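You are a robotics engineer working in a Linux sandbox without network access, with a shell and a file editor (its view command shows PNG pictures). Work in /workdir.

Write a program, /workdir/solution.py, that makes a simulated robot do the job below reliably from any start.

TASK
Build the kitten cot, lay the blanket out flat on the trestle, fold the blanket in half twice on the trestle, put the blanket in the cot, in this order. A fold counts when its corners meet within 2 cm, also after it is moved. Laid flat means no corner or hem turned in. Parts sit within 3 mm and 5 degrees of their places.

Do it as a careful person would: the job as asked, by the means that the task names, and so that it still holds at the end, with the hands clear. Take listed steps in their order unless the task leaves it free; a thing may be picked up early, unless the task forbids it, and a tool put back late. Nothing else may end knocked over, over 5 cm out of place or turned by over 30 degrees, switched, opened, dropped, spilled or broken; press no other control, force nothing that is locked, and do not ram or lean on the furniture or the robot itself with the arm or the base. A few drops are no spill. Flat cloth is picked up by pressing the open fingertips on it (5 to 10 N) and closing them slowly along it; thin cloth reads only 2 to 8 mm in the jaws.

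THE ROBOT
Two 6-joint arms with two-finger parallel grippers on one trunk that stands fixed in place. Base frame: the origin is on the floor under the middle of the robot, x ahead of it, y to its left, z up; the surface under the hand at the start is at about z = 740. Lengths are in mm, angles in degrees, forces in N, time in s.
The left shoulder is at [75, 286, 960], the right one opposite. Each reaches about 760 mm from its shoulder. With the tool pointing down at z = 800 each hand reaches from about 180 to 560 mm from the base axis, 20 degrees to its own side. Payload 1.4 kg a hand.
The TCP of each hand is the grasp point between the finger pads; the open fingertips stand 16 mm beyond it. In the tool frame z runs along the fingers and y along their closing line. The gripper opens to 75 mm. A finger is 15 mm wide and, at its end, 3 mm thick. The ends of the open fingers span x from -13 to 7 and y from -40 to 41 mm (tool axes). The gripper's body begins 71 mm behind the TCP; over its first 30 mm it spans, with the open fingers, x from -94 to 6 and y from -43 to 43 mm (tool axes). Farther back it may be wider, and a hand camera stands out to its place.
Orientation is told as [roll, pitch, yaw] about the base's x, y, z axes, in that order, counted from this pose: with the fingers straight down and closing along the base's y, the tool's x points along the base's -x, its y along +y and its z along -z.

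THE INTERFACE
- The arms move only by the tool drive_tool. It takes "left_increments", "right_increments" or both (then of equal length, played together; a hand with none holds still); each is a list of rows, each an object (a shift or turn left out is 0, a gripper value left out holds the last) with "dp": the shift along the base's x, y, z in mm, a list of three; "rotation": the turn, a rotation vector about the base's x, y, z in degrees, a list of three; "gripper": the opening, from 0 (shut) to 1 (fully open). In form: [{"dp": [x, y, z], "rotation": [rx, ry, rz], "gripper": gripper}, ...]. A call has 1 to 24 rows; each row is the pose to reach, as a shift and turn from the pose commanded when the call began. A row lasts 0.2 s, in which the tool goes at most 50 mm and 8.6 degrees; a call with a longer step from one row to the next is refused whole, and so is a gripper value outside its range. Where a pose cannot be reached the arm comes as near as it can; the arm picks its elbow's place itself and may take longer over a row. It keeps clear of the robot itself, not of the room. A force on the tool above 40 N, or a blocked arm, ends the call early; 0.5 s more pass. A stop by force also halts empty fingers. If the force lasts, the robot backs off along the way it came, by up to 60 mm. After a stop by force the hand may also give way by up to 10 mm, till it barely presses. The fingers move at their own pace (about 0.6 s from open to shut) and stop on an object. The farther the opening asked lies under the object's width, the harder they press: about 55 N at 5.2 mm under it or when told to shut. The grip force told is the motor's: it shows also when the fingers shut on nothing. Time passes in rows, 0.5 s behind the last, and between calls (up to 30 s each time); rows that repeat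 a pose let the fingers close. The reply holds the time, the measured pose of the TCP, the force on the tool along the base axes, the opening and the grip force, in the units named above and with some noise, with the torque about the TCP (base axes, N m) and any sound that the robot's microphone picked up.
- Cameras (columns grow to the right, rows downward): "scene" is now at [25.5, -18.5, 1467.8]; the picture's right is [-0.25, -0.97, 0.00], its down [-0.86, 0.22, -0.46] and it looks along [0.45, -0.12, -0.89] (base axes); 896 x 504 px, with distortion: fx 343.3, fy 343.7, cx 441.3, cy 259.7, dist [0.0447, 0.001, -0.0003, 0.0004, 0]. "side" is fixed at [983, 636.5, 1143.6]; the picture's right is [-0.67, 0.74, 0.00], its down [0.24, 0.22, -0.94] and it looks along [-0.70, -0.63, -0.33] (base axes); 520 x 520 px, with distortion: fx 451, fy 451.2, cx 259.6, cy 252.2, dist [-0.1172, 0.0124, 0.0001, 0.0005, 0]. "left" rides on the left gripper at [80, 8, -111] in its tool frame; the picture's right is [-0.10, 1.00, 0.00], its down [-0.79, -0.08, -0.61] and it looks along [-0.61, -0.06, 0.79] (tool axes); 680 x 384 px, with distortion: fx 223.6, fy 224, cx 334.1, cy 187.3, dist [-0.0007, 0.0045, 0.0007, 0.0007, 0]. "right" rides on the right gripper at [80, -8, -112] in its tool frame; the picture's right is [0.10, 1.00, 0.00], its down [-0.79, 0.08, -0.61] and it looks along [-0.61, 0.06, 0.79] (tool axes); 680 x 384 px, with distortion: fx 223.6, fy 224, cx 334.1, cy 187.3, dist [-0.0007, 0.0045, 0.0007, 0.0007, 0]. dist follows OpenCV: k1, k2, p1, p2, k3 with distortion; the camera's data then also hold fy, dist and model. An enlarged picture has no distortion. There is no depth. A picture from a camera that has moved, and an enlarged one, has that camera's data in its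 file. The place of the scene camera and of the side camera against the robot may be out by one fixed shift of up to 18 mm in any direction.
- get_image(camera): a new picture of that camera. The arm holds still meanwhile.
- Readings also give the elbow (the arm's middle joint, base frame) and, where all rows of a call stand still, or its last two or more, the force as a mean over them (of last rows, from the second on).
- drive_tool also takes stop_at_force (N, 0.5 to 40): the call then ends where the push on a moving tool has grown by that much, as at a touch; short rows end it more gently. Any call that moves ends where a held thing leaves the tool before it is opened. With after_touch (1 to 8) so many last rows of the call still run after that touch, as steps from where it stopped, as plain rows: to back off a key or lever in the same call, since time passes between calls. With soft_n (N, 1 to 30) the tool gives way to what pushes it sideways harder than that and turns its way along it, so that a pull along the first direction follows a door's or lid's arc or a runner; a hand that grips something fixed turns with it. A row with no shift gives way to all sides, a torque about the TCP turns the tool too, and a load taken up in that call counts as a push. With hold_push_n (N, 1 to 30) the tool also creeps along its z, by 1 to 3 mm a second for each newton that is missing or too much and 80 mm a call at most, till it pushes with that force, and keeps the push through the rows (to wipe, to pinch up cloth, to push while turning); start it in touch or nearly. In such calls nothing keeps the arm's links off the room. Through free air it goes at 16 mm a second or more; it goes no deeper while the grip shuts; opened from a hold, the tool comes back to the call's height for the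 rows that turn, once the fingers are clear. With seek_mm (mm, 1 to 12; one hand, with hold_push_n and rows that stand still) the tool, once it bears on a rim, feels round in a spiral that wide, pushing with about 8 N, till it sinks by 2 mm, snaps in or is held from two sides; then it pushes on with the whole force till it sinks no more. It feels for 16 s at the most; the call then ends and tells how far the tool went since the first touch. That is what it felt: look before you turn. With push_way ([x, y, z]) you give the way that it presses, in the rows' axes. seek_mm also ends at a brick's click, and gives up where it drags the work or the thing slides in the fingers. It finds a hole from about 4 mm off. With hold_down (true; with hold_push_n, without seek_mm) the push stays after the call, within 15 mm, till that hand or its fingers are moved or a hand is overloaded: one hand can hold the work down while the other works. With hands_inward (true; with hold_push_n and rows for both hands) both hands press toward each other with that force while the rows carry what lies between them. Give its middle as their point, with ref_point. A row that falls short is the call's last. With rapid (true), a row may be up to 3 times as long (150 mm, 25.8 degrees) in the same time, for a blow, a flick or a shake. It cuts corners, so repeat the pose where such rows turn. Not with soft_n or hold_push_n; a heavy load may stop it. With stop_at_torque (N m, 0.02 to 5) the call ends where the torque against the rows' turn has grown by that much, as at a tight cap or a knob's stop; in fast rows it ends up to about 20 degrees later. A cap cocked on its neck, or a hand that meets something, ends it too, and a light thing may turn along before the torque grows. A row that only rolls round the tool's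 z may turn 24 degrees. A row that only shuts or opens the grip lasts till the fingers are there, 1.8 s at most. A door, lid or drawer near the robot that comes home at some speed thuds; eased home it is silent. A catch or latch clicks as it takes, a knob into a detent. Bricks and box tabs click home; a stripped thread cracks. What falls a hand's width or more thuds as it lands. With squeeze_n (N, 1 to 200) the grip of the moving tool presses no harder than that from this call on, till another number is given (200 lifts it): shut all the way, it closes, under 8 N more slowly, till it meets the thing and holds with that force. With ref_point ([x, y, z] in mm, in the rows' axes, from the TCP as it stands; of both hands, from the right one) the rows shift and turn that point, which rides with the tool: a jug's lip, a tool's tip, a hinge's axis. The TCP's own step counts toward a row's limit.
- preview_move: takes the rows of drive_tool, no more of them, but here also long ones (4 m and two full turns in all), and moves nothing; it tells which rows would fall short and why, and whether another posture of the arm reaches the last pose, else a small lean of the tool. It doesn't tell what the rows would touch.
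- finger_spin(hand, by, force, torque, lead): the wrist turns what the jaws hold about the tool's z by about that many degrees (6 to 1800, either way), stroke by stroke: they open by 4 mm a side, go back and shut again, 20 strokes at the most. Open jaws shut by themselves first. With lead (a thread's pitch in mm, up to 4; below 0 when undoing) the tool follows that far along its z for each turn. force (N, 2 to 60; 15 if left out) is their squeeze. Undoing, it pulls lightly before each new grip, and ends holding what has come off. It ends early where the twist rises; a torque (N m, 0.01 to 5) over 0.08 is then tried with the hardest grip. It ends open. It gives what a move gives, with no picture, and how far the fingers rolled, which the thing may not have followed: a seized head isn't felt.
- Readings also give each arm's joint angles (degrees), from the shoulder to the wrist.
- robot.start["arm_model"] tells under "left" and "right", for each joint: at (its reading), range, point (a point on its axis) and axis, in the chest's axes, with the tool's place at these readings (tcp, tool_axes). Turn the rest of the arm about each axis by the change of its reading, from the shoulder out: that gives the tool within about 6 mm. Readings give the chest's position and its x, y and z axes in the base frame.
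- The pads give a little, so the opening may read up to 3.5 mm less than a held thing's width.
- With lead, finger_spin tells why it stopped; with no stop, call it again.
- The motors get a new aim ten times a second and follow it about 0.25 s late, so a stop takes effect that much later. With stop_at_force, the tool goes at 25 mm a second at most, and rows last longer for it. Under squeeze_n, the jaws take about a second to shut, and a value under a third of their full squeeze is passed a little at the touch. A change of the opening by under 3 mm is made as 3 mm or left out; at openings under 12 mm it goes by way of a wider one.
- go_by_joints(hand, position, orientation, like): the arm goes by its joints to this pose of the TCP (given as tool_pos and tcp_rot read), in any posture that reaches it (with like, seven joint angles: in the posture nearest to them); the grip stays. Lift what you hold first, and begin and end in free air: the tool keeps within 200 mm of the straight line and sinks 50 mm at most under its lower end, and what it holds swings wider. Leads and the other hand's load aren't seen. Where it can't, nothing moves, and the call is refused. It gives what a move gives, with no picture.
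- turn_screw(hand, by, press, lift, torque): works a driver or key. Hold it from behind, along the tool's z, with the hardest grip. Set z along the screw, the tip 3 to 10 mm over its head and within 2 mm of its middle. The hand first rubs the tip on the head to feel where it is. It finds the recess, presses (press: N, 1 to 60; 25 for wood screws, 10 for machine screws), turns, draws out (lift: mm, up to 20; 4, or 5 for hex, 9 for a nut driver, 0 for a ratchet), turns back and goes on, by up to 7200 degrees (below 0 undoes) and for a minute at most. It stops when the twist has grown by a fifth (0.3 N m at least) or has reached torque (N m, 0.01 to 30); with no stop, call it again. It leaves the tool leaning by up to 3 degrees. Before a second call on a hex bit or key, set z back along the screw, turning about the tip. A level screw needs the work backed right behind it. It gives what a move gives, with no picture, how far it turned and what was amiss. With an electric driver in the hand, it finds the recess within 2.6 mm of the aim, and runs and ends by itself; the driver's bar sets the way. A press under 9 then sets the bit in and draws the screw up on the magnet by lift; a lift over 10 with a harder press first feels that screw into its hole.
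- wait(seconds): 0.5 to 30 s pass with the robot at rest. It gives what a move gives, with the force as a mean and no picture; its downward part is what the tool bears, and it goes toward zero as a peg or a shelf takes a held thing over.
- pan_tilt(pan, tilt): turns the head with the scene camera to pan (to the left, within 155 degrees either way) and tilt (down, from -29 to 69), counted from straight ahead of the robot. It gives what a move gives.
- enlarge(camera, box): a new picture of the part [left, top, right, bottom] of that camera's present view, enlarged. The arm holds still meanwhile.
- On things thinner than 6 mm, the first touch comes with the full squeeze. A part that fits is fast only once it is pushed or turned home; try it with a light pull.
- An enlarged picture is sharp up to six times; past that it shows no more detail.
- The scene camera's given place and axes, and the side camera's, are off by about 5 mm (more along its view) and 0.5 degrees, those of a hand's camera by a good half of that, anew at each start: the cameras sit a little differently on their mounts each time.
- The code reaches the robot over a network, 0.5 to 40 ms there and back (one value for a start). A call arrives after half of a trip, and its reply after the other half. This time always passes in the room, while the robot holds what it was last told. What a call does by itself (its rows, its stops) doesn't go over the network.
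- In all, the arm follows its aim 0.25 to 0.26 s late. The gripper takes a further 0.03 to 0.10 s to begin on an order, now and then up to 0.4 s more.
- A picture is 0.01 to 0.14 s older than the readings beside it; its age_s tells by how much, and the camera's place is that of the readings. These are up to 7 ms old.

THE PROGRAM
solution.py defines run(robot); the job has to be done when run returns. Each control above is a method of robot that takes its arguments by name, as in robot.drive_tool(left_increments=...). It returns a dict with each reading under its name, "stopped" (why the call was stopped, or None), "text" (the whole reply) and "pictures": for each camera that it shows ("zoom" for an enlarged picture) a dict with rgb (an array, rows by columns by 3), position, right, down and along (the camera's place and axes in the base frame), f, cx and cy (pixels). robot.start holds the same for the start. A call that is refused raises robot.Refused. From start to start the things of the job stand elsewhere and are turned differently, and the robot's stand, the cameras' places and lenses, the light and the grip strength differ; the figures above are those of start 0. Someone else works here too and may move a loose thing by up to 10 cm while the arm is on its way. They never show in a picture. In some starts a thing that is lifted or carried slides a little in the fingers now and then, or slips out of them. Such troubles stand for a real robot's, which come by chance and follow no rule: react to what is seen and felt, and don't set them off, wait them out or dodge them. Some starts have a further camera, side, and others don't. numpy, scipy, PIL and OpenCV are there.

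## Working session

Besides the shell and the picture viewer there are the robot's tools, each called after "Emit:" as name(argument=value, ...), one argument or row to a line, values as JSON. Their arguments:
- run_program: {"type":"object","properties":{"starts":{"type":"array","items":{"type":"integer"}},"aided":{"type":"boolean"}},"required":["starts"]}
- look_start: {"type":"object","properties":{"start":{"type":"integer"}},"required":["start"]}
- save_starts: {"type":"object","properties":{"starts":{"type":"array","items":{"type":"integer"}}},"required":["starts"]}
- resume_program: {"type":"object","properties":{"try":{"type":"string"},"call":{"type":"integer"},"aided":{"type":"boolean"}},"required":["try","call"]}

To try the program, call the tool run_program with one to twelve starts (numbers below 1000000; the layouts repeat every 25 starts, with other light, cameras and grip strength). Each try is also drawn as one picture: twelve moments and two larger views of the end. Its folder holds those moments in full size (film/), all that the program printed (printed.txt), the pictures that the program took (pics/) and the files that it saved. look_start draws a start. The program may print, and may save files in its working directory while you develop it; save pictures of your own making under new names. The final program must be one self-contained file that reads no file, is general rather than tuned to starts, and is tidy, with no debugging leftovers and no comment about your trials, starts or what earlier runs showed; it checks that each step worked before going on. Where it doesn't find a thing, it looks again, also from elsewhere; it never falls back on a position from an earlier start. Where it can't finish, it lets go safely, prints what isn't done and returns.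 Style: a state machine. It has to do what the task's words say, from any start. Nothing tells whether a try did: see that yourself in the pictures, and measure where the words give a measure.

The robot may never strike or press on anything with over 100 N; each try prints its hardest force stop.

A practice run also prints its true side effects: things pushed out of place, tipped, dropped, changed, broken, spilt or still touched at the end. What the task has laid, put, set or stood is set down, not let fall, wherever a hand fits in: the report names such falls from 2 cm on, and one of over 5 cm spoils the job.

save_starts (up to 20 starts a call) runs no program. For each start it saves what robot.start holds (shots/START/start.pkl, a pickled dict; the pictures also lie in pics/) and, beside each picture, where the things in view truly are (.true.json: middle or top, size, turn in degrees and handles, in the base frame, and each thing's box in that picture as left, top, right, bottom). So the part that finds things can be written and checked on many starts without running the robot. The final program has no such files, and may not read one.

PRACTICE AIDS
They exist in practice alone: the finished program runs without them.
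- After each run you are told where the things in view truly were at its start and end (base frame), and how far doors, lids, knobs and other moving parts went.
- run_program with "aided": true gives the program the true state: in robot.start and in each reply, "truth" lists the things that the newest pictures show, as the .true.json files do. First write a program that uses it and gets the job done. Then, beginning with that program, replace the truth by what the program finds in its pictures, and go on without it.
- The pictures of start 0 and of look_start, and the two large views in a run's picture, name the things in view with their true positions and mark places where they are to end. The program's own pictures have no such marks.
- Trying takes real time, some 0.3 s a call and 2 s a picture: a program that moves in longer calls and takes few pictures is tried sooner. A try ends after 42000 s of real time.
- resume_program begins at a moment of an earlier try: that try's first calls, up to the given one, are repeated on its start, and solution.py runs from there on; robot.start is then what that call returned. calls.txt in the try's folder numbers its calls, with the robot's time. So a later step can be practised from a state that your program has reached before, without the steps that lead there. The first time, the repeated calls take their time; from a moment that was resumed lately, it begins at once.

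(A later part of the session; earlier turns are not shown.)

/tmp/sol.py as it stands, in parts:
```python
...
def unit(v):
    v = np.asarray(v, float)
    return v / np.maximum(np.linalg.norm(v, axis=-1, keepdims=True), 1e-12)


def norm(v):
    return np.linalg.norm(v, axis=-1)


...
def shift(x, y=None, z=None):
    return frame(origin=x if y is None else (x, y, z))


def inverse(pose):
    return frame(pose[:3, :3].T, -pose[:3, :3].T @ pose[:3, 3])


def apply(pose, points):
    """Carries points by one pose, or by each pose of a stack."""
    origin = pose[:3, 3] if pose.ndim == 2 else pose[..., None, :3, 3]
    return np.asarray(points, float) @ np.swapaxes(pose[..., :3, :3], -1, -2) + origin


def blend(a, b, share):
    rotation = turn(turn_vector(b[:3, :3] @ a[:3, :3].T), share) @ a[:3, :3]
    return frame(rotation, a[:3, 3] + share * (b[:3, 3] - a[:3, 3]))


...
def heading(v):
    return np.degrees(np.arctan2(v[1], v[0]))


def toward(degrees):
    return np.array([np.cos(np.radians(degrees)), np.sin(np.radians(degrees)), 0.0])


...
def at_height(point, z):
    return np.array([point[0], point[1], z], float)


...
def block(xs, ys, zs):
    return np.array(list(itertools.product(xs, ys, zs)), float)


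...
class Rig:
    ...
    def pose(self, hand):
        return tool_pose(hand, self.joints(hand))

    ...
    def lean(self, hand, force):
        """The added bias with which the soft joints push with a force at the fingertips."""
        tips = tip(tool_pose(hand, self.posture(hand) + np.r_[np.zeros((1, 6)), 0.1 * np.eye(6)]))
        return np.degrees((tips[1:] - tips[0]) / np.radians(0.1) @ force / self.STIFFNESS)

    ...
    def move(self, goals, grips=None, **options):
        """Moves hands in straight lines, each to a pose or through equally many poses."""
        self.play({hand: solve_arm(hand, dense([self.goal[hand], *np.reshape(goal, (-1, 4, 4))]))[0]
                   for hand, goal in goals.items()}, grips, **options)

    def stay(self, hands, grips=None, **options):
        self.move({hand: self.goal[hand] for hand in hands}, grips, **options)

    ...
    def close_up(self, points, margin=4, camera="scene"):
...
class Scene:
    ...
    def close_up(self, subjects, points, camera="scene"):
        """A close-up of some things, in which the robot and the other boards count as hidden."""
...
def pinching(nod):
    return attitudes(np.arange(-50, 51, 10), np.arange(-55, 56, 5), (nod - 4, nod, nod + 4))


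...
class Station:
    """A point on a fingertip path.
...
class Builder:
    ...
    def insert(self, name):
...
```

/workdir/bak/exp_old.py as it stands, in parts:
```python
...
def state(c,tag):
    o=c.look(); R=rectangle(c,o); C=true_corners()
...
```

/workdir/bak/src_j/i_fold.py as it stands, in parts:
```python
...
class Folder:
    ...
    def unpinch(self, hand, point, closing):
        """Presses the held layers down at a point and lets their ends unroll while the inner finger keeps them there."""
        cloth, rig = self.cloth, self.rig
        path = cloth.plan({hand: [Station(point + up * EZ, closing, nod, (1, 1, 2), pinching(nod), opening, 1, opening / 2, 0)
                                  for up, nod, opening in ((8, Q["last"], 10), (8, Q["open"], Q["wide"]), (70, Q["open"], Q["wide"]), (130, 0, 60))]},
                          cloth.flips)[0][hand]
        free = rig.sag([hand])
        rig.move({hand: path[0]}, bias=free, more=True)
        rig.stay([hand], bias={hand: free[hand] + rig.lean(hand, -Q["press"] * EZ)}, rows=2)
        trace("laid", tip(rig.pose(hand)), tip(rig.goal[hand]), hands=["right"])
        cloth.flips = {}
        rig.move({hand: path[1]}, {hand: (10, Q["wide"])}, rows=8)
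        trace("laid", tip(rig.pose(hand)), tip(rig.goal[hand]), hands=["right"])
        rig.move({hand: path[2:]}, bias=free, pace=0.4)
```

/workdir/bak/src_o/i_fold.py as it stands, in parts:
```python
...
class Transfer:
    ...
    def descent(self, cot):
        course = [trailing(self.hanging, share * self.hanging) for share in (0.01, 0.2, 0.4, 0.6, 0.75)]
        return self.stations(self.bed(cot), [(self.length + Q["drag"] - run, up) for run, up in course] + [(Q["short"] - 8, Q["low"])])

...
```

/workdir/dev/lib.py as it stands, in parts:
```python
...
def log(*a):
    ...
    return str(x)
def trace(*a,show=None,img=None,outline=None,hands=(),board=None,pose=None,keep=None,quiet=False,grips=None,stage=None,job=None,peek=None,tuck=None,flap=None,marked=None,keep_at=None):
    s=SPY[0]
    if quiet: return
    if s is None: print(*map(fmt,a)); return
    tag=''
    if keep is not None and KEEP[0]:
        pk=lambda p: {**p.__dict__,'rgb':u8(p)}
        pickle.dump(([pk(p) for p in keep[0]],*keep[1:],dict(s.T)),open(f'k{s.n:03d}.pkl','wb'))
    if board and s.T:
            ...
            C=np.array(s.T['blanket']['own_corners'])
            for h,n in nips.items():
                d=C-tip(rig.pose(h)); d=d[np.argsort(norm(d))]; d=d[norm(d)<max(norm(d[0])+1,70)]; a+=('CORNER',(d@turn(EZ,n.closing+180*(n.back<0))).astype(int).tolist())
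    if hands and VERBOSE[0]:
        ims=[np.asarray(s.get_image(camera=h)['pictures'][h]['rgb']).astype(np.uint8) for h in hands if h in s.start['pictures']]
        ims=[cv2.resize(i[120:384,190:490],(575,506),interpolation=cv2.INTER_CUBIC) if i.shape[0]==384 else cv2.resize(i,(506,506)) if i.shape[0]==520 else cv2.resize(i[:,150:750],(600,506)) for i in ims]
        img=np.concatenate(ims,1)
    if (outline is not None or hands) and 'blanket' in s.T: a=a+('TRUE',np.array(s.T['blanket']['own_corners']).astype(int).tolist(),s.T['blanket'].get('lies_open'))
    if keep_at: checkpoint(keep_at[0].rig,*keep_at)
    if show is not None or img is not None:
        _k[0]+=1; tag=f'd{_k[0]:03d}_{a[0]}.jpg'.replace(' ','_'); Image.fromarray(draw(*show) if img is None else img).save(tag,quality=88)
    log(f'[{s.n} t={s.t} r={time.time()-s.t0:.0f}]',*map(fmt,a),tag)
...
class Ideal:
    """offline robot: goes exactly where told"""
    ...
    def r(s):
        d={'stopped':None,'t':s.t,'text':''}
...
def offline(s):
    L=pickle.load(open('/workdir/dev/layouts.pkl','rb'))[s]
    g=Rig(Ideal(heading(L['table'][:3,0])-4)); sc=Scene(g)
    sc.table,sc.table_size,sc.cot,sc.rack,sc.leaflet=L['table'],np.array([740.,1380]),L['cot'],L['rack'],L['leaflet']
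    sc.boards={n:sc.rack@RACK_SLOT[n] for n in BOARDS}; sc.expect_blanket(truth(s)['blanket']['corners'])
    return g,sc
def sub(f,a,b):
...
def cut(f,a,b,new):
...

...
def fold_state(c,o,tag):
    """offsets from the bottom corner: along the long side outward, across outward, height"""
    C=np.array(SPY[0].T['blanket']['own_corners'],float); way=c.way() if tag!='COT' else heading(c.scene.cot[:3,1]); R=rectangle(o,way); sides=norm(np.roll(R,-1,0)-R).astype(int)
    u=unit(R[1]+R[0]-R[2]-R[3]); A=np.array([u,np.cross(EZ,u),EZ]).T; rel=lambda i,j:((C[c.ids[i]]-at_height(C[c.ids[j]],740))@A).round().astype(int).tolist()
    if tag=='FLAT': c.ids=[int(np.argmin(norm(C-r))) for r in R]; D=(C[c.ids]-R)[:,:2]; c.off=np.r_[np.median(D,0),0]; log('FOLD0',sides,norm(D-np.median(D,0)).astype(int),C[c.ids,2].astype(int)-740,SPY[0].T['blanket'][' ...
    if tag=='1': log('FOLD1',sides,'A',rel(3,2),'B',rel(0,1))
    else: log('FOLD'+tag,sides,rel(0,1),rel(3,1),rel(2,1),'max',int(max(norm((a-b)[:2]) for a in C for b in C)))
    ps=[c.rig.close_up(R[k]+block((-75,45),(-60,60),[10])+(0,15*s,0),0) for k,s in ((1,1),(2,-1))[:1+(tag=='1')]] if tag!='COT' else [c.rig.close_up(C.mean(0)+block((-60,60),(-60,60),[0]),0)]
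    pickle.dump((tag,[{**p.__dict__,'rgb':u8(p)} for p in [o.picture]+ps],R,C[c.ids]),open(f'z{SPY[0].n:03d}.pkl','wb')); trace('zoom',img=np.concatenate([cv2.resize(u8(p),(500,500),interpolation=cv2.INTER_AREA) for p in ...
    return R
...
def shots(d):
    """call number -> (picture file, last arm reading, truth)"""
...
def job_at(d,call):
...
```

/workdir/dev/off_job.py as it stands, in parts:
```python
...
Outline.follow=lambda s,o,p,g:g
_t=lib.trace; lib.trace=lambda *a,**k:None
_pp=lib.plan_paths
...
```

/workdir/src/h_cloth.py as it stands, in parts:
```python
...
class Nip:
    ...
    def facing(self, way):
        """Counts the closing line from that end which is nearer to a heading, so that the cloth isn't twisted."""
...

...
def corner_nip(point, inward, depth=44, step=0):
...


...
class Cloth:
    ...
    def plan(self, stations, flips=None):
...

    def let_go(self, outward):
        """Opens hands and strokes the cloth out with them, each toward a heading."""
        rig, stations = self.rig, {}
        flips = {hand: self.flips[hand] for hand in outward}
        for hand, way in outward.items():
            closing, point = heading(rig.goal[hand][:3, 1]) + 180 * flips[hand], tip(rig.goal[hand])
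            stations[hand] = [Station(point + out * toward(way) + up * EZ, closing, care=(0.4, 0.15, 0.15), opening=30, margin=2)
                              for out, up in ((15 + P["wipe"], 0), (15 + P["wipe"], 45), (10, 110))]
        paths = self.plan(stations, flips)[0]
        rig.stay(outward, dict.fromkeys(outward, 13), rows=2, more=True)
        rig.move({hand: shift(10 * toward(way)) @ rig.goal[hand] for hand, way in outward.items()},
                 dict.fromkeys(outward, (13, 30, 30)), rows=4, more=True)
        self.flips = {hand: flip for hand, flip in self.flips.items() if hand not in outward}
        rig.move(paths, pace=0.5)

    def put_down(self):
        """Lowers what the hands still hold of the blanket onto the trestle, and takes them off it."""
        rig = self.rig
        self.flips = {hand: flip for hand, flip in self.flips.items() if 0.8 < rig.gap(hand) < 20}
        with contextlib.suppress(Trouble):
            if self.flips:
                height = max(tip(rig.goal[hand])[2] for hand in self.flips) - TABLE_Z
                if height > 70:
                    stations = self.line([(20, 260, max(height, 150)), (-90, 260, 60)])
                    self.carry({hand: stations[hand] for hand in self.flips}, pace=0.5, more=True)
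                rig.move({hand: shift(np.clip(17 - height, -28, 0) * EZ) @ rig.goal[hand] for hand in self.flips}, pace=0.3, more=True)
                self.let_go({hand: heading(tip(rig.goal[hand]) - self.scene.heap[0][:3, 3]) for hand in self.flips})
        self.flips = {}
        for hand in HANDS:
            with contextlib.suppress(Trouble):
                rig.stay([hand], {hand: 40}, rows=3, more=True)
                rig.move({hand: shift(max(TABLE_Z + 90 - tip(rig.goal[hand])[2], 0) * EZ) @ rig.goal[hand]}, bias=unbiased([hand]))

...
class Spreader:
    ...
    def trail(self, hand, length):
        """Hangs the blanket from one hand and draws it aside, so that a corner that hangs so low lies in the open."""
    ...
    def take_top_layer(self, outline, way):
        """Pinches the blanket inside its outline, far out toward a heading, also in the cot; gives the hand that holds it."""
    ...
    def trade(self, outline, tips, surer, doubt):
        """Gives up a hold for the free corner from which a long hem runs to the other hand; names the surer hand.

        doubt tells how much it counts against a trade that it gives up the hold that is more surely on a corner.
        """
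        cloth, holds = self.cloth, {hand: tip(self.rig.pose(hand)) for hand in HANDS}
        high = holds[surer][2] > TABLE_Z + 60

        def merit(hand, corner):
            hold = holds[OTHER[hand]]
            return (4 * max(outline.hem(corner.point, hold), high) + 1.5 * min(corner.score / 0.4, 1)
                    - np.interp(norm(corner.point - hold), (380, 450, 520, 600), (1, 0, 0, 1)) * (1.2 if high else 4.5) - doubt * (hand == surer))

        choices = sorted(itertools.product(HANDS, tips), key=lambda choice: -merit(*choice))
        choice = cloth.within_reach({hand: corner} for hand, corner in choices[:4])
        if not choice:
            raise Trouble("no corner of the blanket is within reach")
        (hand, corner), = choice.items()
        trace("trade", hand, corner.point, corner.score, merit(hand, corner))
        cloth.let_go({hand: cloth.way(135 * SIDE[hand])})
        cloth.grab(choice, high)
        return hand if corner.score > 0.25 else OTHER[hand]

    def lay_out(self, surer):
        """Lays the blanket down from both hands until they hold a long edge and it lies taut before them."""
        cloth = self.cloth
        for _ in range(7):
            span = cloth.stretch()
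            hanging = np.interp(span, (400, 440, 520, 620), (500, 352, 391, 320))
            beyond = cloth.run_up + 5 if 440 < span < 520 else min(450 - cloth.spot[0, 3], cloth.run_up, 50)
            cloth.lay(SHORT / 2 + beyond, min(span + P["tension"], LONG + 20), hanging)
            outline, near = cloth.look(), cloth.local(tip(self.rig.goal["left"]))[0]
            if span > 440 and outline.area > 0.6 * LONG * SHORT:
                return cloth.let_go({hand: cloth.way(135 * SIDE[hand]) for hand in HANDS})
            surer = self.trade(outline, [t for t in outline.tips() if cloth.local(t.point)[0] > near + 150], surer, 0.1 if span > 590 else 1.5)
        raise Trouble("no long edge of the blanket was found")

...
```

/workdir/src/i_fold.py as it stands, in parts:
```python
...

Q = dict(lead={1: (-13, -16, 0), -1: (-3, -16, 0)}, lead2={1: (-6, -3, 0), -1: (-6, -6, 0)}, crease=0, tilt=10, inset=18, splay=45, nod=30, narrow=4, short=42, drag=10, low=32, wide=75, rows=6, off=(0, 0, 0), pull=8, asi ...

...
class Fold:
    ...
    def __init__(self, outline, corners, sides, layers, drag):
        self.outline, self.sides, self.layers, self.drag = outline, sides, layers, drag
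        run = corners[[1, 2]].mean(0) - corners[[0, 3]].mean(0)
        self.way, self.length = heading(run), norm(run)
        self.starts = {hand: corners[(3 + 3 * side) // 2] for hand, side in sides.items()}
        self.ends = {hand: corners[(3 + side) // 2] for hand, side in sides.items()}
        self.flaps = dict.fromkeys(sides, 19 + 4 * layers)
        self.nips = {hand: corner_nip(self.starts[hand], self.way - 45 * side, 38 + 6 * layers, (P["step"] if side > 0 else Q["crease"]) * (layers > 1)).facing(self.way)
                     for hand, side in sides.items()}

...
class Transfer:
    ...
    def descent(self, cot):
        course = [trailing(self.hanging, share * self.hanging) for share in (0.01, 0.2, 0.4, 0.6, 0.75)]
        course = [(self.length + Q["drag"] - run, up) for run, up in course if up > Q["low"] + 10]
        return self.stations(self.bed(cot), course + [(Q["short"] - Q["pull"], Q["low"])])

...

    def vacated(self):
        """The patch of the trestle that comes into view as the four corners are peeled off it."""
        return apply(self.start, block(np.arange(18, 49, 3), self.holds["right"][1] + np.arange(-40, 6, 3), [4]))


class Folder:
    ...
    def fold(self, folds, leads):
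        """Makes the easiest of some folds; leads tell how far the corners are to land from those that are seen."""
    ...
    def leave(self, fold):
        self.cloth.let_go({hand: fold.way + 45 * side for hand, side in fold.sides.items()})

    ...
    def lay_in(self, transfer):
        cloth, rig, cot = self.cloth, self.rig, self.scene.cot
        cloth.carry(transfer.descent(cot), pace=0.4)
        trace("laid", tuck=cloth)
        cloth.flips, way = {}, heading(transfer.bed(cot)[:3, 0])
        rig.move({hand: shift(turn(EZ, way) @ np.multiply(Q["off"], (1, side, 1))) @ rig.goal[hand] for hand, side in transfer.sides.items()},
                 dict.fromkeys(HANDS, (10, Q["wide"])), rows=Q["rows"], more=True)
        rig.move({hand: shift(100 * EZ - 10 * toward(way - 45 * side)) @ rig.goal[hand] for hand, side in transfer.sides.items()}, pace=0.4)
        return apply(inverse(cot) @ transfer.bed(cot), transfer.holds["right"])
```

```bash
cd /workdir; cat > /tmp/e.py <<'E'
import sys; sys.path.insert(0,'/workdir/dev')
from lib import *
sub('i','block(np.arange(18, 49, 3), self.holds["right"][1] + np.arange(-40, 6, 3), [4])','block(np.arange(15, 64, 3), self.holds["right"][1] + np.arange(-66, 7, 3), [4])')
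cut('h','    def let_go','    def put_down','''    def let_go(self, strokes):
        """Opens hands and smooths the cloth out with them, each by a stroke."""
        rig, stations = self.rig, {}
        flips = {hand: self.flips[hand] for hand in strokes}
        for hand, stroke in strokes.items():
            closing, point = heading(rig.goal[hand][:3, 1]) + 180 * flips[hand], tip(rig.goal[hand])
            stations[hand] = [Station(point + share * stroke + up * EZ, closing, care=(0.4, 0.15, 0.15), opening=30, margin=2)
                              for share, up in ((1, 0), (1, 45), (0.6, 110))]
        paths = self.plan(stations, flips)[0]
        with contextlib.suppress(Stopped):
            rig.move({hand: shift(unit(stroke)) @ rig.goal[hand] for hand, stroke in strokes.items()}, dict.fromkeys(strokes, 13), rows=2)
        rig.move({hand: shift(9 * unit(stroke)) @ rig.goal[hand] for hand, stroke in strokes.items()},
                 dict.fromkeys(strokes, (13, 30, 30)), rows=4, more=True)
        self.flips = {hand: flip for hand, flip in self.flips.items() if hand not in strokes}
        rig.move(paths, pace=0.5)

''')
sub('h','{hand: heading(tip(rig.goal[hand]) - self.scene.heap[0][:3, 3]) for','{hand: 15 * toward(heading(tip(rig.goal[hand]) - self.scene.heap[0][:3, 3])) for')
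sub('h','cloth.let_go({hand: cloth.way(135 * SIDE[hand])})','cloth.let_go({hand: 15 * toward(cloth.way(135 * SIDE[hand]))})')
sub('h','cloth.let_go({hand: cloth.way(135 * SIDE[hand]) for','cloth.let_go({hand: 15 * toward(cloth.way(135 * SIDE[hand])) for')
sub('i','{hand: fold.way + 45 * side for hand, side in fold.sides.items()}','{hand: length * toward(fold.way + angle * side) for hand, side in fold.sides.items() for length, angle in [Q["s%d%s" % (fold.layers, "lr"[side < 0])]]}')
sub('i','''corner_nip(self.starts[hand], self.way - 45 * side, 38 + 6 * layers, (P["step"] if side > 0 else Q["crease"]) * (layers > 1)).facing(self.way)
                     for hand, side in sides.items()}''','''corner_nip(self.starts[hand] + 6 * loose * toward(self.way), self.way - 45 * side, 38 + 6 * layers, P["step"] * loose).facing(self.way)
                     for hand, side in sides.items() for loose in [layers > 1 and side > 0]}''')
sub('i','crease=0, ','s1l=(15, 45), s1r=(15, 45), s2l=(15, 45), s2r=(15, 45), wall=122, ')
sub('i','low=32, wide=75, rows=6, off=(0, 0, 0), pull=8','low=24')
sub('i','Q["short"] - Q["pull"]','Q["short"] - 8')
sub('i','lead2={1: (-6, -3, 0), -1: (-6, -6, 0)}','lead2={1: (-4, -6, 0), -1: (-6, -9, 0)}')
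cut('i','''        cloth.flips, way = {}''',None,'''        cloth.flips = {}
        rig.stay(HANDS, dict.fromkeys(HANDS, (10, 75)), rows=6, more=True)
        rig.move({hand: shift(90 * EZ) @ rig.goal[hand] for hand in HANDS}, pace=0.4)
        trace("released", state=(cloth, "A"))
        self.square_up(transfer)
        return apply(inverse(cot) @ transfer.bed(cot), transfer.holds["right"])

    def square_up(self, transfer):
        """Presses the ridge down that the grip has left at the four corners, and pushes them even against the cot's rail."""
        rig, hand = self.rig, "right"
        above, pressed, pushed, clear = self.cloth.plan({hand: transfer.squaring(self.scene.cot)}, {hand: 0})[0][hand]
        rig.move({hand: above}, {hand: 18}, rows=3)
        free = rig.sag([hand])
        rig.move({hand: pressed}, bias={hand: free[hand] + rig.lean(hand, -3 * EZ)}, pace=0.4)
        trace("patted", tip(rig.pose(hand)) - tip(pressed), tuck=self.cloth)
        rig.move({hand: pushed}, pace=0.3)
        trace("pushed", tip(rig.pose(hand)) - tip(pushed), tuck=self.cloth)
        rig.move({hand: [shift(25 * EZ) @ blend(rig.pose(hand), pushed, 0.3), clear]}, bias=free, pace=0.4)
''')
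sub('i','''    def vacated(self):''','''    def squaring(self, cot):
        bed, (run, out, _) = self.bed(cot), self.holds["right"] + (8, -18, 0)
        return [Station(apply(bed, (Q["short"], out, up)), heading(bed[:3, 0]) + 45, care=(1, 0.5, 2), choices=pinching(0), opening=18, margin=1, give=0)
                for out, up in ((out, 80), (out, 10), (Q["wall"], 10), (110, 90))]

    def vacated(self):''')
s=open('/workdir/dev/lib.py').read()
s=s.replace('keep_at=None):','keep_at=None,state=None):').replace('''    if keep_at: checkpoint''','''    if state:
        c=state[0]; c.rig.close_up(apply(c.scene.cot,COT_RIM),0); C=np.array(s.T['blanket']['own_corners'],float)[c.ids][[1,0,3,2]]; v=c.scene.cot[:3,1]*np.sign(c.scene.cot[0,1]); A=np.array([np.cross(v,EZ),v,EZ]).T
        log('FOLD'+state[1],*((C[1:]-at_height(C[0],740))@A).round().astype(int).tolist(),'max',int(max(norm((p-q)[:2]) for p in C for q in C)))
    if keep_at: checkpoint''').replace("else heading(c.scene.cot[:3,1]); R=","else heading(c.scene.cot[:3,1]*np.sign(c.scene.cot[0,1])); R=")
open('/workdir/dev/lib.py','w').write(s)
E
python3 /tmp/e.py; sed -i 's/^lib.trace=lambda.*//; s/^_t=lib.trace; lib.trace=lambda \*a,\*\*k:None/lib.trace=lambda *a,**k:None; _s=lib.sample; lib.sample=lambda i,p:_s(i,p)*(sys._getframe(1).f_code.co_name!="tuck_in")/' dev/off_job.py; B=1 python3 dev/off_job.py 083 DRAW_COT_NEAR 1 2 9 10 14 15 16 | cut -c1-140 | grep -v "plan [17] "; python3 dev/off_job.py 083 FOLD_ONCE,FOLD_TWICE 13 | cut -c1-60
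cat > /tmp/t.py <<'E'
import sys; sys.path.insert(0,'/workdir/dev')
import lib
from lib import *
lib.trace=lambda *a,**k:None
for s,st in ((1,'CHECK_BED'),(2,'CHECK_BED'),(16,'CHECK_BED'),(7,'TUCK_IN'),(5,'FOLD_TWICE')):
    d=f'/workdir/runs/083_start{s}'; L=open(d+'/log.txt').read().split('\n')
    i=next(k for k,l in enumerate(L) if st in l); n=next(int(L[k-1].split()[1]) for k in range(i,len(L)) if 'STATE SPREAD' in L[k])
    j=job_at(d,n); r=Ideal(); r.P=dict(j.rig.sent); j.rig.robot=r
    try: h=j.spreader.take_top_layer(j.outline,j.cloth.way(-45)); print(s,h,tip(j.rig.goal[h]),shots(d)[max(k for k in shots(d) if k<=n)][2]['blanket']['own_corners']); j.spreader.trail(h,630)
    except Trouble as e: print(s,e)
E
python3 /tmp/t.py
```

```text
1 DRAW_COT_NEAR 129
  cot [ 402.8 -247.1] -0.20317339610928123 1.3733414976190224 205.1288904724875 {'left': array([ 39.1, -95.6,   0. ]), 'right': array([33.9,
  plan 4 5.6 ('l', 0, [280, -149, 986], [0.0, -0.4, -0.9], [-15, 0, -15, -15], [41, 56, 80, 83]) ('r', 0, [279, -334, 986], [0.1, -0.2, -1.0
  plan 5 6.4 ('l', 0, [461, -150, 801], [0.4, -0.1, -0.9], [-15, 0, 0, 0, 0], [83, 93, 94, 95, 92]) ('r', 0, [461, -334, 792], [0.0, 0.0, -1
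  plan 4 8.0 ('r', 0, [453, -352, 858], [0.2, -0.4, -0.9], [-20, -20, -20, -20], [105, 105, 109, 107])
2 DRAW_COT_NEAR 113
  cot [ 450.6 -248.4] -0.1570374829012506 2.9398946840261893 203.5922217306251 {'left': array([ 37.2, -96.7,  -0. ]), 'right': array([38.5, 
  plan 4 5.9 ('l', 0, [329, -150, 984], [-0.2, -0.6, -0.7], [-15, 0, 0, 0], [40, 55, 84, 87]) ('r', 0, [328, -335, 984], [0.2, -0.4, -0.9], 
  plan 5 7.2 ('l', 0, [508, -150, 801], [0.7, -0.1, -0.7], [0, 0, 0, 0, 0], [91, 90, 90, 92, 93]) ('r', 0, [508, -335, 792], [0.0, 0.0, -1.0
  plan 4 8.6 ('r', 0, [500, -353, 858], [0.2, -0.5, -0.9], [-20, -20, -20, -20], [107, 107, 110, 107])
9 DRAW_COT_NEAR 338
  cot [ 400.  -244.6] 0.021779962396050522 1.5552706854913856 215.3768708505052 {'left': array([ 45.8, -88.8,   0. ]), 'right': array([35.4,
  plan 4 6.5 ('l', 0, [272, -154, 996], [-0.2, -0.6, -0.7], [0, 15, 0, 0], [50, 64, 88, 94]) ('r', 0, [272, -326, 996], [0.4, -0.3, -0.9], [
  plan 5 6.4 ('l', 0, [463, -154, 801], [0.3, -0.3, -0.9], [0, 0, 0, 0, 0], [97, 94, 90, 88, 89]) ('r', 0, [463, -326, 792], [0.0, 0.0, -1.0
  plan 4 7.9 ('r', 0, [455, -349, 858], [0.2, -0.4, -0.9], [-19, -20, -20, -20], [106, 104, 109, 107])
10 DRAW_COT_NEAR 130
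  cot [ 393.8 -304.3] -0.10270734885056156 3.2981055284524197 207.2530258838762 {'left': array([ 38.5, -95.8,  -0. ]), 'right': array([40.6,
  plan 4 6.7 ('l', 0, [270, -207, 988], [0.1, -0.4, -0.9], [-15, 0, 0, 0], [50, 68, 96, 104]) ('r', 0, [270, -392, 988], [0.1, -0.2, -1.0], 
  plan 5 9.1 ('l', 0, [453, -207, 801], [0.6, -0.3, -0.8], [0, 0, 0, 15, 0], [104, 98, 95, 108, 96]) ('r', 0, [453, -392, 792], [0.1, -0.2, 
  plan 4 12.2 ('r', 0, [445, -409, 858], [0.1, -0.4, -0.9], [-30, -30, -30, -30], [106, 106, 109, 105])
14 DRAW_COT_NEAR 199
  cot [ 396.7 -297.8] -0.05009061675665396 2.940219774049025 203.06542060928615 {'left': array([ 36.4, -97.1,   0. ]), 'right': array([44.6,
  plan 4 6.0 ('l', 0, [275, -199, 984], [-0.0, -0.6, -0.8], [-15, 0, 0, 0], [57, 69, 95, 100]) ('r', 0, [275, -381, 984], [0.1, -0.2, -1.0],
  plan 5 8.9 ('l', 0, [454, -199, 801], [0.6, -0.3, -0.8], [0, 0, 0, 0, 0], [100, 98, 94, 95, 96]) ('r', 0, [454, -381, 792], [0.1, -0.2, -1
  plan 4 11.6 ('r', 0, [446, -402, 858], [0.1, -0.3, -0.9], [-20, -20, -30, -30], [110, 110, 108, 106])
15 DRAW_COT_NEAR 206
  cot [ 450.5 -246. ] 0.3797814648147449 2.8664361445324706 205.0830854682241 {'left': array([ 38.6, -96.5,   0. ]), 'right': array([43. , 9
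  plan 4 5.8 ('l', 0, [327, -149, 986], [0.1, -0.4, -0.9], [0, 15, 0, 0], [55, 73, 88, 96]) ('r', 0, [328, -334, 986], [0.1, -0.2, -1.0], [0
  plan 5 7.0 ('l', 0, [508, -148, 802], [0.7, -0.1, -0.7], [-15, -15, -15, -15, 0], [84, 82, 79, 80, 93]) ('r', 0, [509, -333, 792], [0.0, 0
  plan 4 9.4 ('r', 0, [501, -350, 858], [0.2, -0.4, -0.9], [-20, -19, -29, -20], [107, 107, 102, 109])
16 DRAW_COT_NEAR 173
  cot [ 402.7 -263.3] 0.5518787955426929 1.9722441436231493 207.62041703564358 {'left': array([ 39.6, -93.6,  -0. ]), 'right': array([35. , 
  plan 4 5.9 ('l', 0, [278, -169, 988], [-0.2, -0.7, -0.7], [0, 15, 0, 0], [58, 77, 90, 95]) ('r', 0, [279, -352, 988], [0.2, -0.4, -0.9], [
  plan 5 7.9 ('l', 0, [461, -168, 801], [0.6, -0.3, -0.8], [0, 0, 0, 0, 0], [95, 92, 92, 93, 94]) ('r', 0, [463, -350, 792], [0.1, -0.2, -1.
  plan 4 9.9 ('r', 0, [455, -367, 858], [0.2, -0.5, -0.9], [-20, -20, -30, -20], [107, 107, 103, 109])
13 FOLD_ONCE 86
  plan 7 19.6 ('l', 1, [495, 211, 757], [-0.2, -0.2, -1.0], 
  plan 1 0.9 ('l', 1, [262, 219, 763], [-0.2, -0.1, -1.0], [
  plan 4 1.7 ('l', 1, [265, 219, 922], [-0.0, -0.6, -0.8], [
  plan 5 7.2 ('l', 1, [481, 196, 757], [-0.2, -0.2, -1.0], [
  plan 3 2.3 ('l', 1, [487, 202, 867], [-0.1, -0.4, -0.9], [
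13 FOLD_TWICE 108
  plan 7 37.8 ('l', 1, [495, -33, 763], [-0.0, -0.4, -0.9], 
  plan 7 inf
  plan 7 37.8 ('l', 1, [495, -33, 763], [-0.0, -0.4, -0.9], 
  plan 1 0.7 ('l', 1, [494, 222, 763], [0.0, -0.3, -1.0], [0
  plan 4 19.6 ('l', 1, [494, 268, 987], [0.4, -0.2, -0.9], [
  plan 5 16.1 ('l', 1, [489, -31, 763], [-0.0, -0.4, -0.9], 
  plan 3 1.0 ('l', 1, [495, -38, 873], [-0.0, -0.7, -0.7], [
1 right [ 470.5 -518.4  819. ] [[511.0, -600.0, 800.0], [501.0, -583.0, 809.0], [496.0, -601.0, 775.0], [501.0, -598.0, 783.0]]
2 right [ 526.2 -631.5  819. ] [[561.0, -661.0, 784.0], [556.0, -645.0, 792.0], [560.0, -658.0, 774.0], [555.0, -666.0, 777.0]]
16 right [ 481.  -534.2  819. ] [[518.0, -578.0, 789.0], [497.0, -598.0, 775.0], [494.0, -594.0, 771.0], [419.0, -357.0, 771.0]]
7 right [450.6 -62.5 791. ] [[483.0, -98.0, 767.0], [479.0, -70.0, 773.0], [490.0, -78.0, 743.0], [482.0, -83.0, 750.0]]
5 right [459.7 -62.9 791. ] [[493.0, -50.0, 765.0], [493.0, -91.0, 743.0], [502.0, -59.0, 751.0], [486.0, -55.0, 743.0]]
```

```bash
cd /workdir && cat dev/sol_loop.py && wc -l src/*.py && cat src/i_fold.py
```

```text
import sys; sys.path.insert(0,'/workdir/dev')
from lib import *
@guard
def run(robot):
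    VERBOSE[0]=False; CAP[0]=680; VARY.update({'crease':[0,4],'low,wide':[(18,45),(32,70)]})
    Job.tidy_up=lambda j:State.INSPECT
    whole(robot,'MAKE_ROOM'); log('END')
   207 src/a_base.py
   222 src/b_shapes.py
    81 src/c_room.py
   251 src/d_rig.py
   458 src/e_survey.py
   115 src/f_reach.py
   486 src/g_build.py
   369 src/h_cloth.py
   255 src/i_fold.py
   216 src/j_job.py
  2660 total


# ---------------------------------------------------------------- folding

Q = dict(lead={1: (-13, -16, 0), -1: (-3, -16, 0)}, lead2={1: (-4, -6, 0), -1: (-6, -9, 0)}, s1l=(15, 45), s1r=(15, 45), s2l=(15, 45), s2r=(15, 45), wall=122, tilt=10, inset=18, splay=45, nod=30, narrow=4, short=42, drag=10, low=24, aside=5)


def rectangle(outline, way):
    """Where the four sides of an outline meet, counter-clockwise from the near right as seen along a heading."""
    points = outline.points[:, :2]
    box = cv2.boxPoints(cv2.minAreaRect(points.astype(np.float32))).astype(float)
    box = np.array([box[np.argmax(unit(box - box.mean(0)) @ toward(way + angle)[:2])] for angle in (-135, -45, 45, 135)])

    def side(start, end, across):
        run, inset = (points - start) @ unit(end - start), (points - start) @ unit(across - start)
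        near = points[(inset < 50) & (run > 35) & (run < 120)]
        if len(near) < 10:
            raise Trouble("the blanket doesn't lie as a rectangle")
        x, y, *point = cv2.fitLine(near.astype(np.float32), cv2.DIST_HUBER, 0, 0.01, 0.01).ravel()
        return -y, x, np.dot((-y, x), point)

    lines = np.array([(side(corner, before, after), side(corner, after, before))
                      for before, corner, after in zip(np.roll(box, 1, 0), box, np.roll(box, -1, 0))])
    return np.array([at_height(np.linalg.solve(pair[:, :2], pair[:, 2]), TABLE_Z) for pair in lines])


def misfit(outline, way, size):
    """By how many mm an outline's sides miss a size, and by how many it strays from sharp corners and fair sides."""
    if abs(outline.area / np.prod(size) - 1) < 0.2:
        with contextlib.suppress(Trouble):
            corners = rectangle(outline, way)
            sides = np.roll(corners, -1, 0) - corners
            dents = np.abs(np.cross(unit(sides), outline.points[:, None] - corners)[..., 2]).min(1)
            gaps = norm((outline.points[:, None] - corners)[..., :2]).min(0)
            trace("misfit", norm(sides), dents.max(), gaps)
            return np.abs(norm(sides) - np.tile(size, 2)).max(), max(dents.max() / 2, gaps.max())
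    return np.inf, np.inf


class Fold:
    """The way of the hands that bring one edge of the lying blanket over onto the opposite one.

    corners run counter-clockwise from the right end of the edge that is lifted, as seen along the fold;
    sides tells for each hand whether it takes the left end (1) or the right one (-1).
    On its way up, the edge draws the rest of the blanket after it by a drag.
    """

    def __init__(self, outline, corners, sides, layers, drag):
        self.outline, self.sides, self.layers, self.drag = outline, sides, layers, drag
        run = corners[[1, 2]].mean(0) - corners[[0, 3]].mean(0)
        self.way, self.length = heading(run), norm(run)
        self.starts = {hand: corners[(3 + 3 * side) // 2] for hand, side in sides.items()}
        self.ends = {hand: corners[(3 + side) // 2] for hand, side in sides.items()}
        self.flaps = dict.fromkeys(sides, 19 + 4 * layers)
        self.nips = {hand: corner_nip(self.starts[hand] + 6 * loose * toward(self.way), self.way - 45 * side, 38 + 6 * layers, P["step"] * loose).facing(self.way)
                     for hand, side in sides.items() for loose in [layers > 1 and side > 0]}

    def point(self, hand, corners, run, up):
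        """The fingers at a crease gather more cloth, so they come down farther in."""
        inset = Q["inset"] + 22 * (corners is self.ends and self.layers > 1 > self.sides[hand])
        return corners[hand] + turn(EZ, self.way) @ (run, -self.sides[hand] * inset, up)

    def station(self, hand, point, share, **options):
        """The fingers turn from the hanging cloth to the lying one as the share of it that lies grows."""
        side = self.sides[hand]
        care = (np.array([0.4, 0.15, 0.25]) + 0.5 * (share == 1)) * (1.4 ** side if self.layers > 1 else 1)
        return Station(point, self.way + Q["splay"] * side * share, -Q["nod"] * share, care, sway=-25 * side * (1 - share), **options)

    def tug(self):
        return {hand: [Station(self.point(hand, self.starts, 6, 24), nip.closing, care=(0.6, 0.3, 0.6), margin=4, give=15)]
                for hand, nip in self.nips.items()}

    def lift(self):
        lying, stations = self.length / 2 + 25, {}
        line = self.length - self.drag - lying - 42
        for hand, flap in self.flaps.items():
            free = self.length - flap
            high = np.interp(lying, *trailing(free, np.linspace(0, free - 1, 50)))
            course = [(12 + line / 4, 0.4 * high), (0.6 * line, 0.75 * high), (line, high), (line + 10, free - lying + 35)]
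            stations[hand] = [self.station(hand, self.point(hand, self.starts, *stop), 0, give=30) for stop in course]
            stations[hand][-1].shown = np.concatenate([np.linspace(*self.ends.values(), 3) - (self.drag + back) * toward(self.way) for back in (0, 30, 90)])
        return stations

    def descent(self, drag=0.0):
        stations = {}
        for hand, flap in self.flaps.items():
            free = self.length / 2 - flap
            course = [(*trailing(free, share * free, 0.25), share) for share in (0, 0.15, 0.4, 0.65)] + [(free, 11, 1)]
            stations[hand] = [self.station(hand, self.point(hand, self.ends, run - drag - self.length / 2, up + 6 * self.layers), share,
                                           opening=20, margin=4, give=0) for run, up, share in course]
        return stations

    def course(self):
        return {hand: self.lift()[hand][2:] + row[2::2] for hand, row in self.descent(self.drag).items()}

    def slide(self, hand, outline, drag):
        """How the corner that a hand is to meet has slid."""
        offsets = self.ends[hand] - self.outline.points
        return outline.follow(self.outline, (norm(offsets) < 260) & (offsets @ toward(self.way) < 160), shift(-drag * toward(self.way)))

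    def gauge(self, hand, outline, hold):
        """Measures the flap in a hand by how far the taut cloth reaches from it."""
        with contextlib.suppress(Unseen):
            end = apply(self.slide(hand, outline, 18), self.ends[hand])
            flap = (self.ends[hand] - self.starts[hand] - end + hold) @ toward(self.way)
            self.flaps[hand] += 0.4 * self.layers * (np.clip(flap, 12, 55) - self.flaps[hand])
        trace("flap", hand, self.flaps[hand], flap=(self, hand, outline, hold))

    def aim(self, outline, leads):
        """Follows the corners that are to be met; a hidden one is taken to have slid like the other."""
        slides = {}
        for hand in HANDS:
            with contextlib.suppress(Unseen):
                slides[hand] = self.slide(hand, outline, self.drag)
                slides.setdefault(OTHER[hand], slides[hand])
        if not slides:
            raise Unseen("too little of the blanket's hem is in sight")
        self.way += np.mean([heading(slide[:3, 0]) for slide in slides.values()])
        self.ends = {hand: apply(slides[hand], self.ends[hand]) + turn(EZ, self.way) @ leads[side] for hand, side in self.sides.items()}


class Transfer:
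    """The way of the hands that carry the folded blanket by the ends of its open long edge and lay it across the cot."""

    def __init__(self, outline, corners):
        way, self.sides = heading(corners[[0, 3]].mean(0) - corners[1:3].mean(0)), {"left": -1, "right": 1}
        rim = outline.picture.raised(outline.points, TABLE_Z + 14)
        low, high = np.percentile(rim @ turn(EZ, way), (5, 95), 0)
        self.start, self.length = frame(turn(EZ, way)) @ shift(low[0], (low[1] + high[1]) / 2, TABLE_Z), high[0] - low[0]
        self.nips = {hand: Squeeze(rim, way - 45 * side, P["chord"] if side > 0 else 70).facing(way) for hand, side in self.sides.items()}
        self.holds = {hand: apply(inverse(self.start), nip.point + nip.slide) for hand, nip in self.nips.items()}
        self.hanging = self.length - Q["short"]

    def bed(self, cot):
        """Where in the cot the held edge is to lie."""
        return min((cot @ frame(turn(EZ, way)) @ shift(10 - self.length / 2, -Q["aside"], COT_FLOOR) for way in (-90, 90)), key=lambda bed: bed[0, 0])

    def strain(self, cot):
        """How far the hands must stretch, huddle up to the body or turn, to lay the blanket in a cot that stands so."""
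        bed = self.bed(cot)
        points = apply(bed, [[(run, hold[1], 0) for run in (self.length, 30)] for hold in self.holds.values()])
        reach = norm((points - [[ARM_BASE[hand]] for hand in self.holds])[..., :2])
        return (((np.maximum(reach - 560, 0) / 50) ** 2 + (np.maximum(270 - points[..., 0], 0) / 25) ** 2).sum()
                + ((heading(-bed[:3, 0]) + 12) / 15) ** 2)

    def stations(self, place, course):
        """The right hand, which has the four corners, keeps its attitude best and comes down farthest."""
        return {hand: [Station(apply(place, (run, self.holds[hand][1] - Q["narrow"] * side, max(up, 34 * (side < 0)))), heading(place[:3, 0]) + 45 * side, 0,
                               np.array([0.4, 0.2 + 0.4 * (side > 0) * (1 - share), 0.5 - 0.2 * share]) * 1.4 ** side, opening=40 - 20 * share, margin=2, give=30 * int(share), sway=Q["tilt"] * (side > 0) * (1 - share))
                       for run, up in course for share in [np.clip(up / 100 - 0.3, 0, 1)]] for hand, side in self.sides.items()}

    def peel(self):
        return self.stations(self.start, [(100, 110)])

    def lift(self, cot):
        rise = self.stations(self.start, [(0.6 * self.length, self.hanging - 20), (0.6 * self.length, self.hanging + 110)])
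        over = self.stations(self.bed(cot), [(0.6 * self.length, self.hanging + 85), (self.length + Q["drag"], self.hanging + 55)])
        return {hand: rise[hand] + over[hand] for hand in HANDS}

    def descent(self, cot):
        course = [trailing(self.hanging, share * self.hanging) for share in (0.01, 0.2, 0.4, 0.6, 0.75)]
        course = [(self.length + Q["drag"] - run, up) for run, up in course if up > Q["low"] + 10]
        return self.stations(self.bed(cot), course + [(Q["short"] - 8, Q["low"])])

    def course(self, cot):
        """The stations that decide how to take hold; the right hand's camera is to be on the outside."""
        stations = {hand: self.lift(cot)[hand][1::2] + self.descent(cot)[hand][2:3] + self.descent(cot)[hand][-1:] for hand in HANDS}
        stations["right"][-1].flips = (0,)
        return stations

    def squaring(self, cot):
        bed, (run, out, _) = self.bed(cot), self.holds["right"] + (8, -18, 0)
        return [Station(apply(bed, (Q["short"], out, up)), heading(bed[:3, 0]) + 45, care=(1, 0.5, 2), choices=pinching(0), opening=18, margin=1, give=0)
                for out, up in ((out, 80), (out, 10), (Q["wall"], 10), (110, 90))]

    def vacated(self):
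        """The patch of the trestle that comes into view as the four corners are peeled off it."""
        return apply(self.start, block(np.arange(15, 64, 3), self.holds["right"][1] + np.arange(-66, 7, 3), [4]))


class Folder:
    """Folds the flat blanket twice and lays it in the cot."""

    def __init__(self, cloth):
        self.cloth, self.rig, self.scene = cloth, cloth.rig, cloth.scene

    def fold(self, folds, leads):
        """Makes the easiest of some folds; leads tell how far the corners are to land from those that are seen."""
        cloth, rig = self.cloth, self.rig
        fold = min(folds, key=lambda fold: cloth.effort(fold.nips, fold.course())) if folds[1:] else folds[0]
        trace("fold", fold.sides, fold.ends)
        cloth.take(fold.nips, fold.course())
        cloth.carry(fold.tug(), pace=0.3)
        outline = cloth.look()
        for hand in HANDS:
            fold.gauge(hand, outline, tip(rig.pose(hand)))
        cloth.carry(fold.lift(), pace=0.4)
        fold.aim(cloth.look(), leads)
        cloth.lower(cloth.plan(fold.descent(), cloth.flips)[0],
                    {hand: (1 - side * (fold.layers - 1)) / 2 for hand, side in fold.sides.items()})
        trace("stage", stage=(cloth, fold), keep_at=(self, fold))
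        self.leave(fold)

    def leave(self, fold):
        self.cloth.let_go({hand: length * toward(fold.way + angle * side) for hand, side in fold.sides.items() for length, angle in [Q["s%d%s" % (fold.layers, "lr"[side < 0])]]})

    def fold_once(self, outline, corners):
        """Folds the near half onto the far one, which it first draws within reach of both hands."""
        crease, back = (corners[[0, 3]] + corners[[1, 2]]) / 2, unit(corners[0] - corners[1])
        nearest = np.interp(corners[3, 1], (250, 300), (305, 255))
        drag = max(drag for drag in range(30, 221, 5) if drag == 30 or (self.scene.on_table(crease + drag * back, 45).all()
                                                                        and (crease + drag * back)[:, 0].min() > nearest))
        self.fold([Fold(outline, corners, {"left": 1, "right": -1}, 1, drag)], Q["lead"])

    def fold_twice(self, outline, corners):
        drag = np.clip(-40 - corners[1, 1], 30, LONG / 2 - 15)
        self.fold([Fold(outline, np.roll(corners, 1, 0), {"left": side, "right": -side}, 2, drag) for side in (1, -1)], Q["lead2"])

    def tuck_in(self, outline, corners):
        """Lays the folded blanket in the cot; tells where in the cot its four corners are."""
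        cloth, rig, cot, transfer = self.cloth, self.rig, self.scene.cot, Transfer(outline, corners)
        cloth.take(transfer.nips, transfer.course(cot))
        cloth.carry(transfer.peel(), pace=0.4)
        picture = rig.close_up(transfer.vacated(), 90, "right")
        left_behind = sample(colour_masks(picture)["cloth"].astype(np.float32), picture.pixels(transfer.vacated())).mean()
        trace("taken", left_behind, tuck=cloth, marked=(picture, transfer.vacated()))
        if left_behind > 0.03:
            raise Trouble("a layer of the blanket was left behind")
        cloth.carry(transfer.lift(cot), pace=0.4)
        rig.stay(HANDS, bias=rig.sag(HANDS, 0.7), rows=4)
        trace("over", tuck=cloth, keep_at=(self, transfer))
        return self.lay_in(transfer)

    def lay_in(self, transfer):
        cloth, rig, cot = self.cloth, self.rig, self.scene.cot
        cloth.carry(transfer.descent(cot), pace=0.4)
        trace("laid", tuck=cloth)
        cloth.flips = {}
        rig.stay(HANDS, dict.fromkeys(HANDS, (10, 75)), rows=6, more=True)
        rig.move({hand: shift(90 * EZ) @ rig.goal[hand] for hand in HANDS}, pace=0.4)
        trace("released", state=(cloth, "A"))
        self.square_up(transfer)
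        return apply(inverse(cot) @ transfer.bed(cot), transfer.holds["right"])

    def square_up(self, transfer):
        """Presses the ridge down that the grip has left at the four corners, and pushes them even against the cot's rail."""
        rig, hand = self.rig, "right"
        above, pressed, pushed, clear = self.cloth.plan({hand: transfer.squaring(self.scene.cot)}, {hand: 0})[0][hand]
        rig.move({hand: above}, {hand: 18}, rows=3)
        free = rig.sag([hand])
        rig.move({hand: pressed}, bias={hand: free[hand] + rig.lean(hand, -3 * EZ)}, pace=0.4)
        trace("patted", tip(rig.pose(hand)) - tip(pressed), tuck=self.cloth)
        rig.move({hand: pushed}, pace=0.3)
        trace("pushed", tip(rig.pose(hand)) - tip(pushed), tuck=self.cloth)
        rig.move({hand: [shift(25 * EZ) @ blend(rig.pose(hand), pushed, 0.3), clear]}, bias=free, pace=0.4)
```

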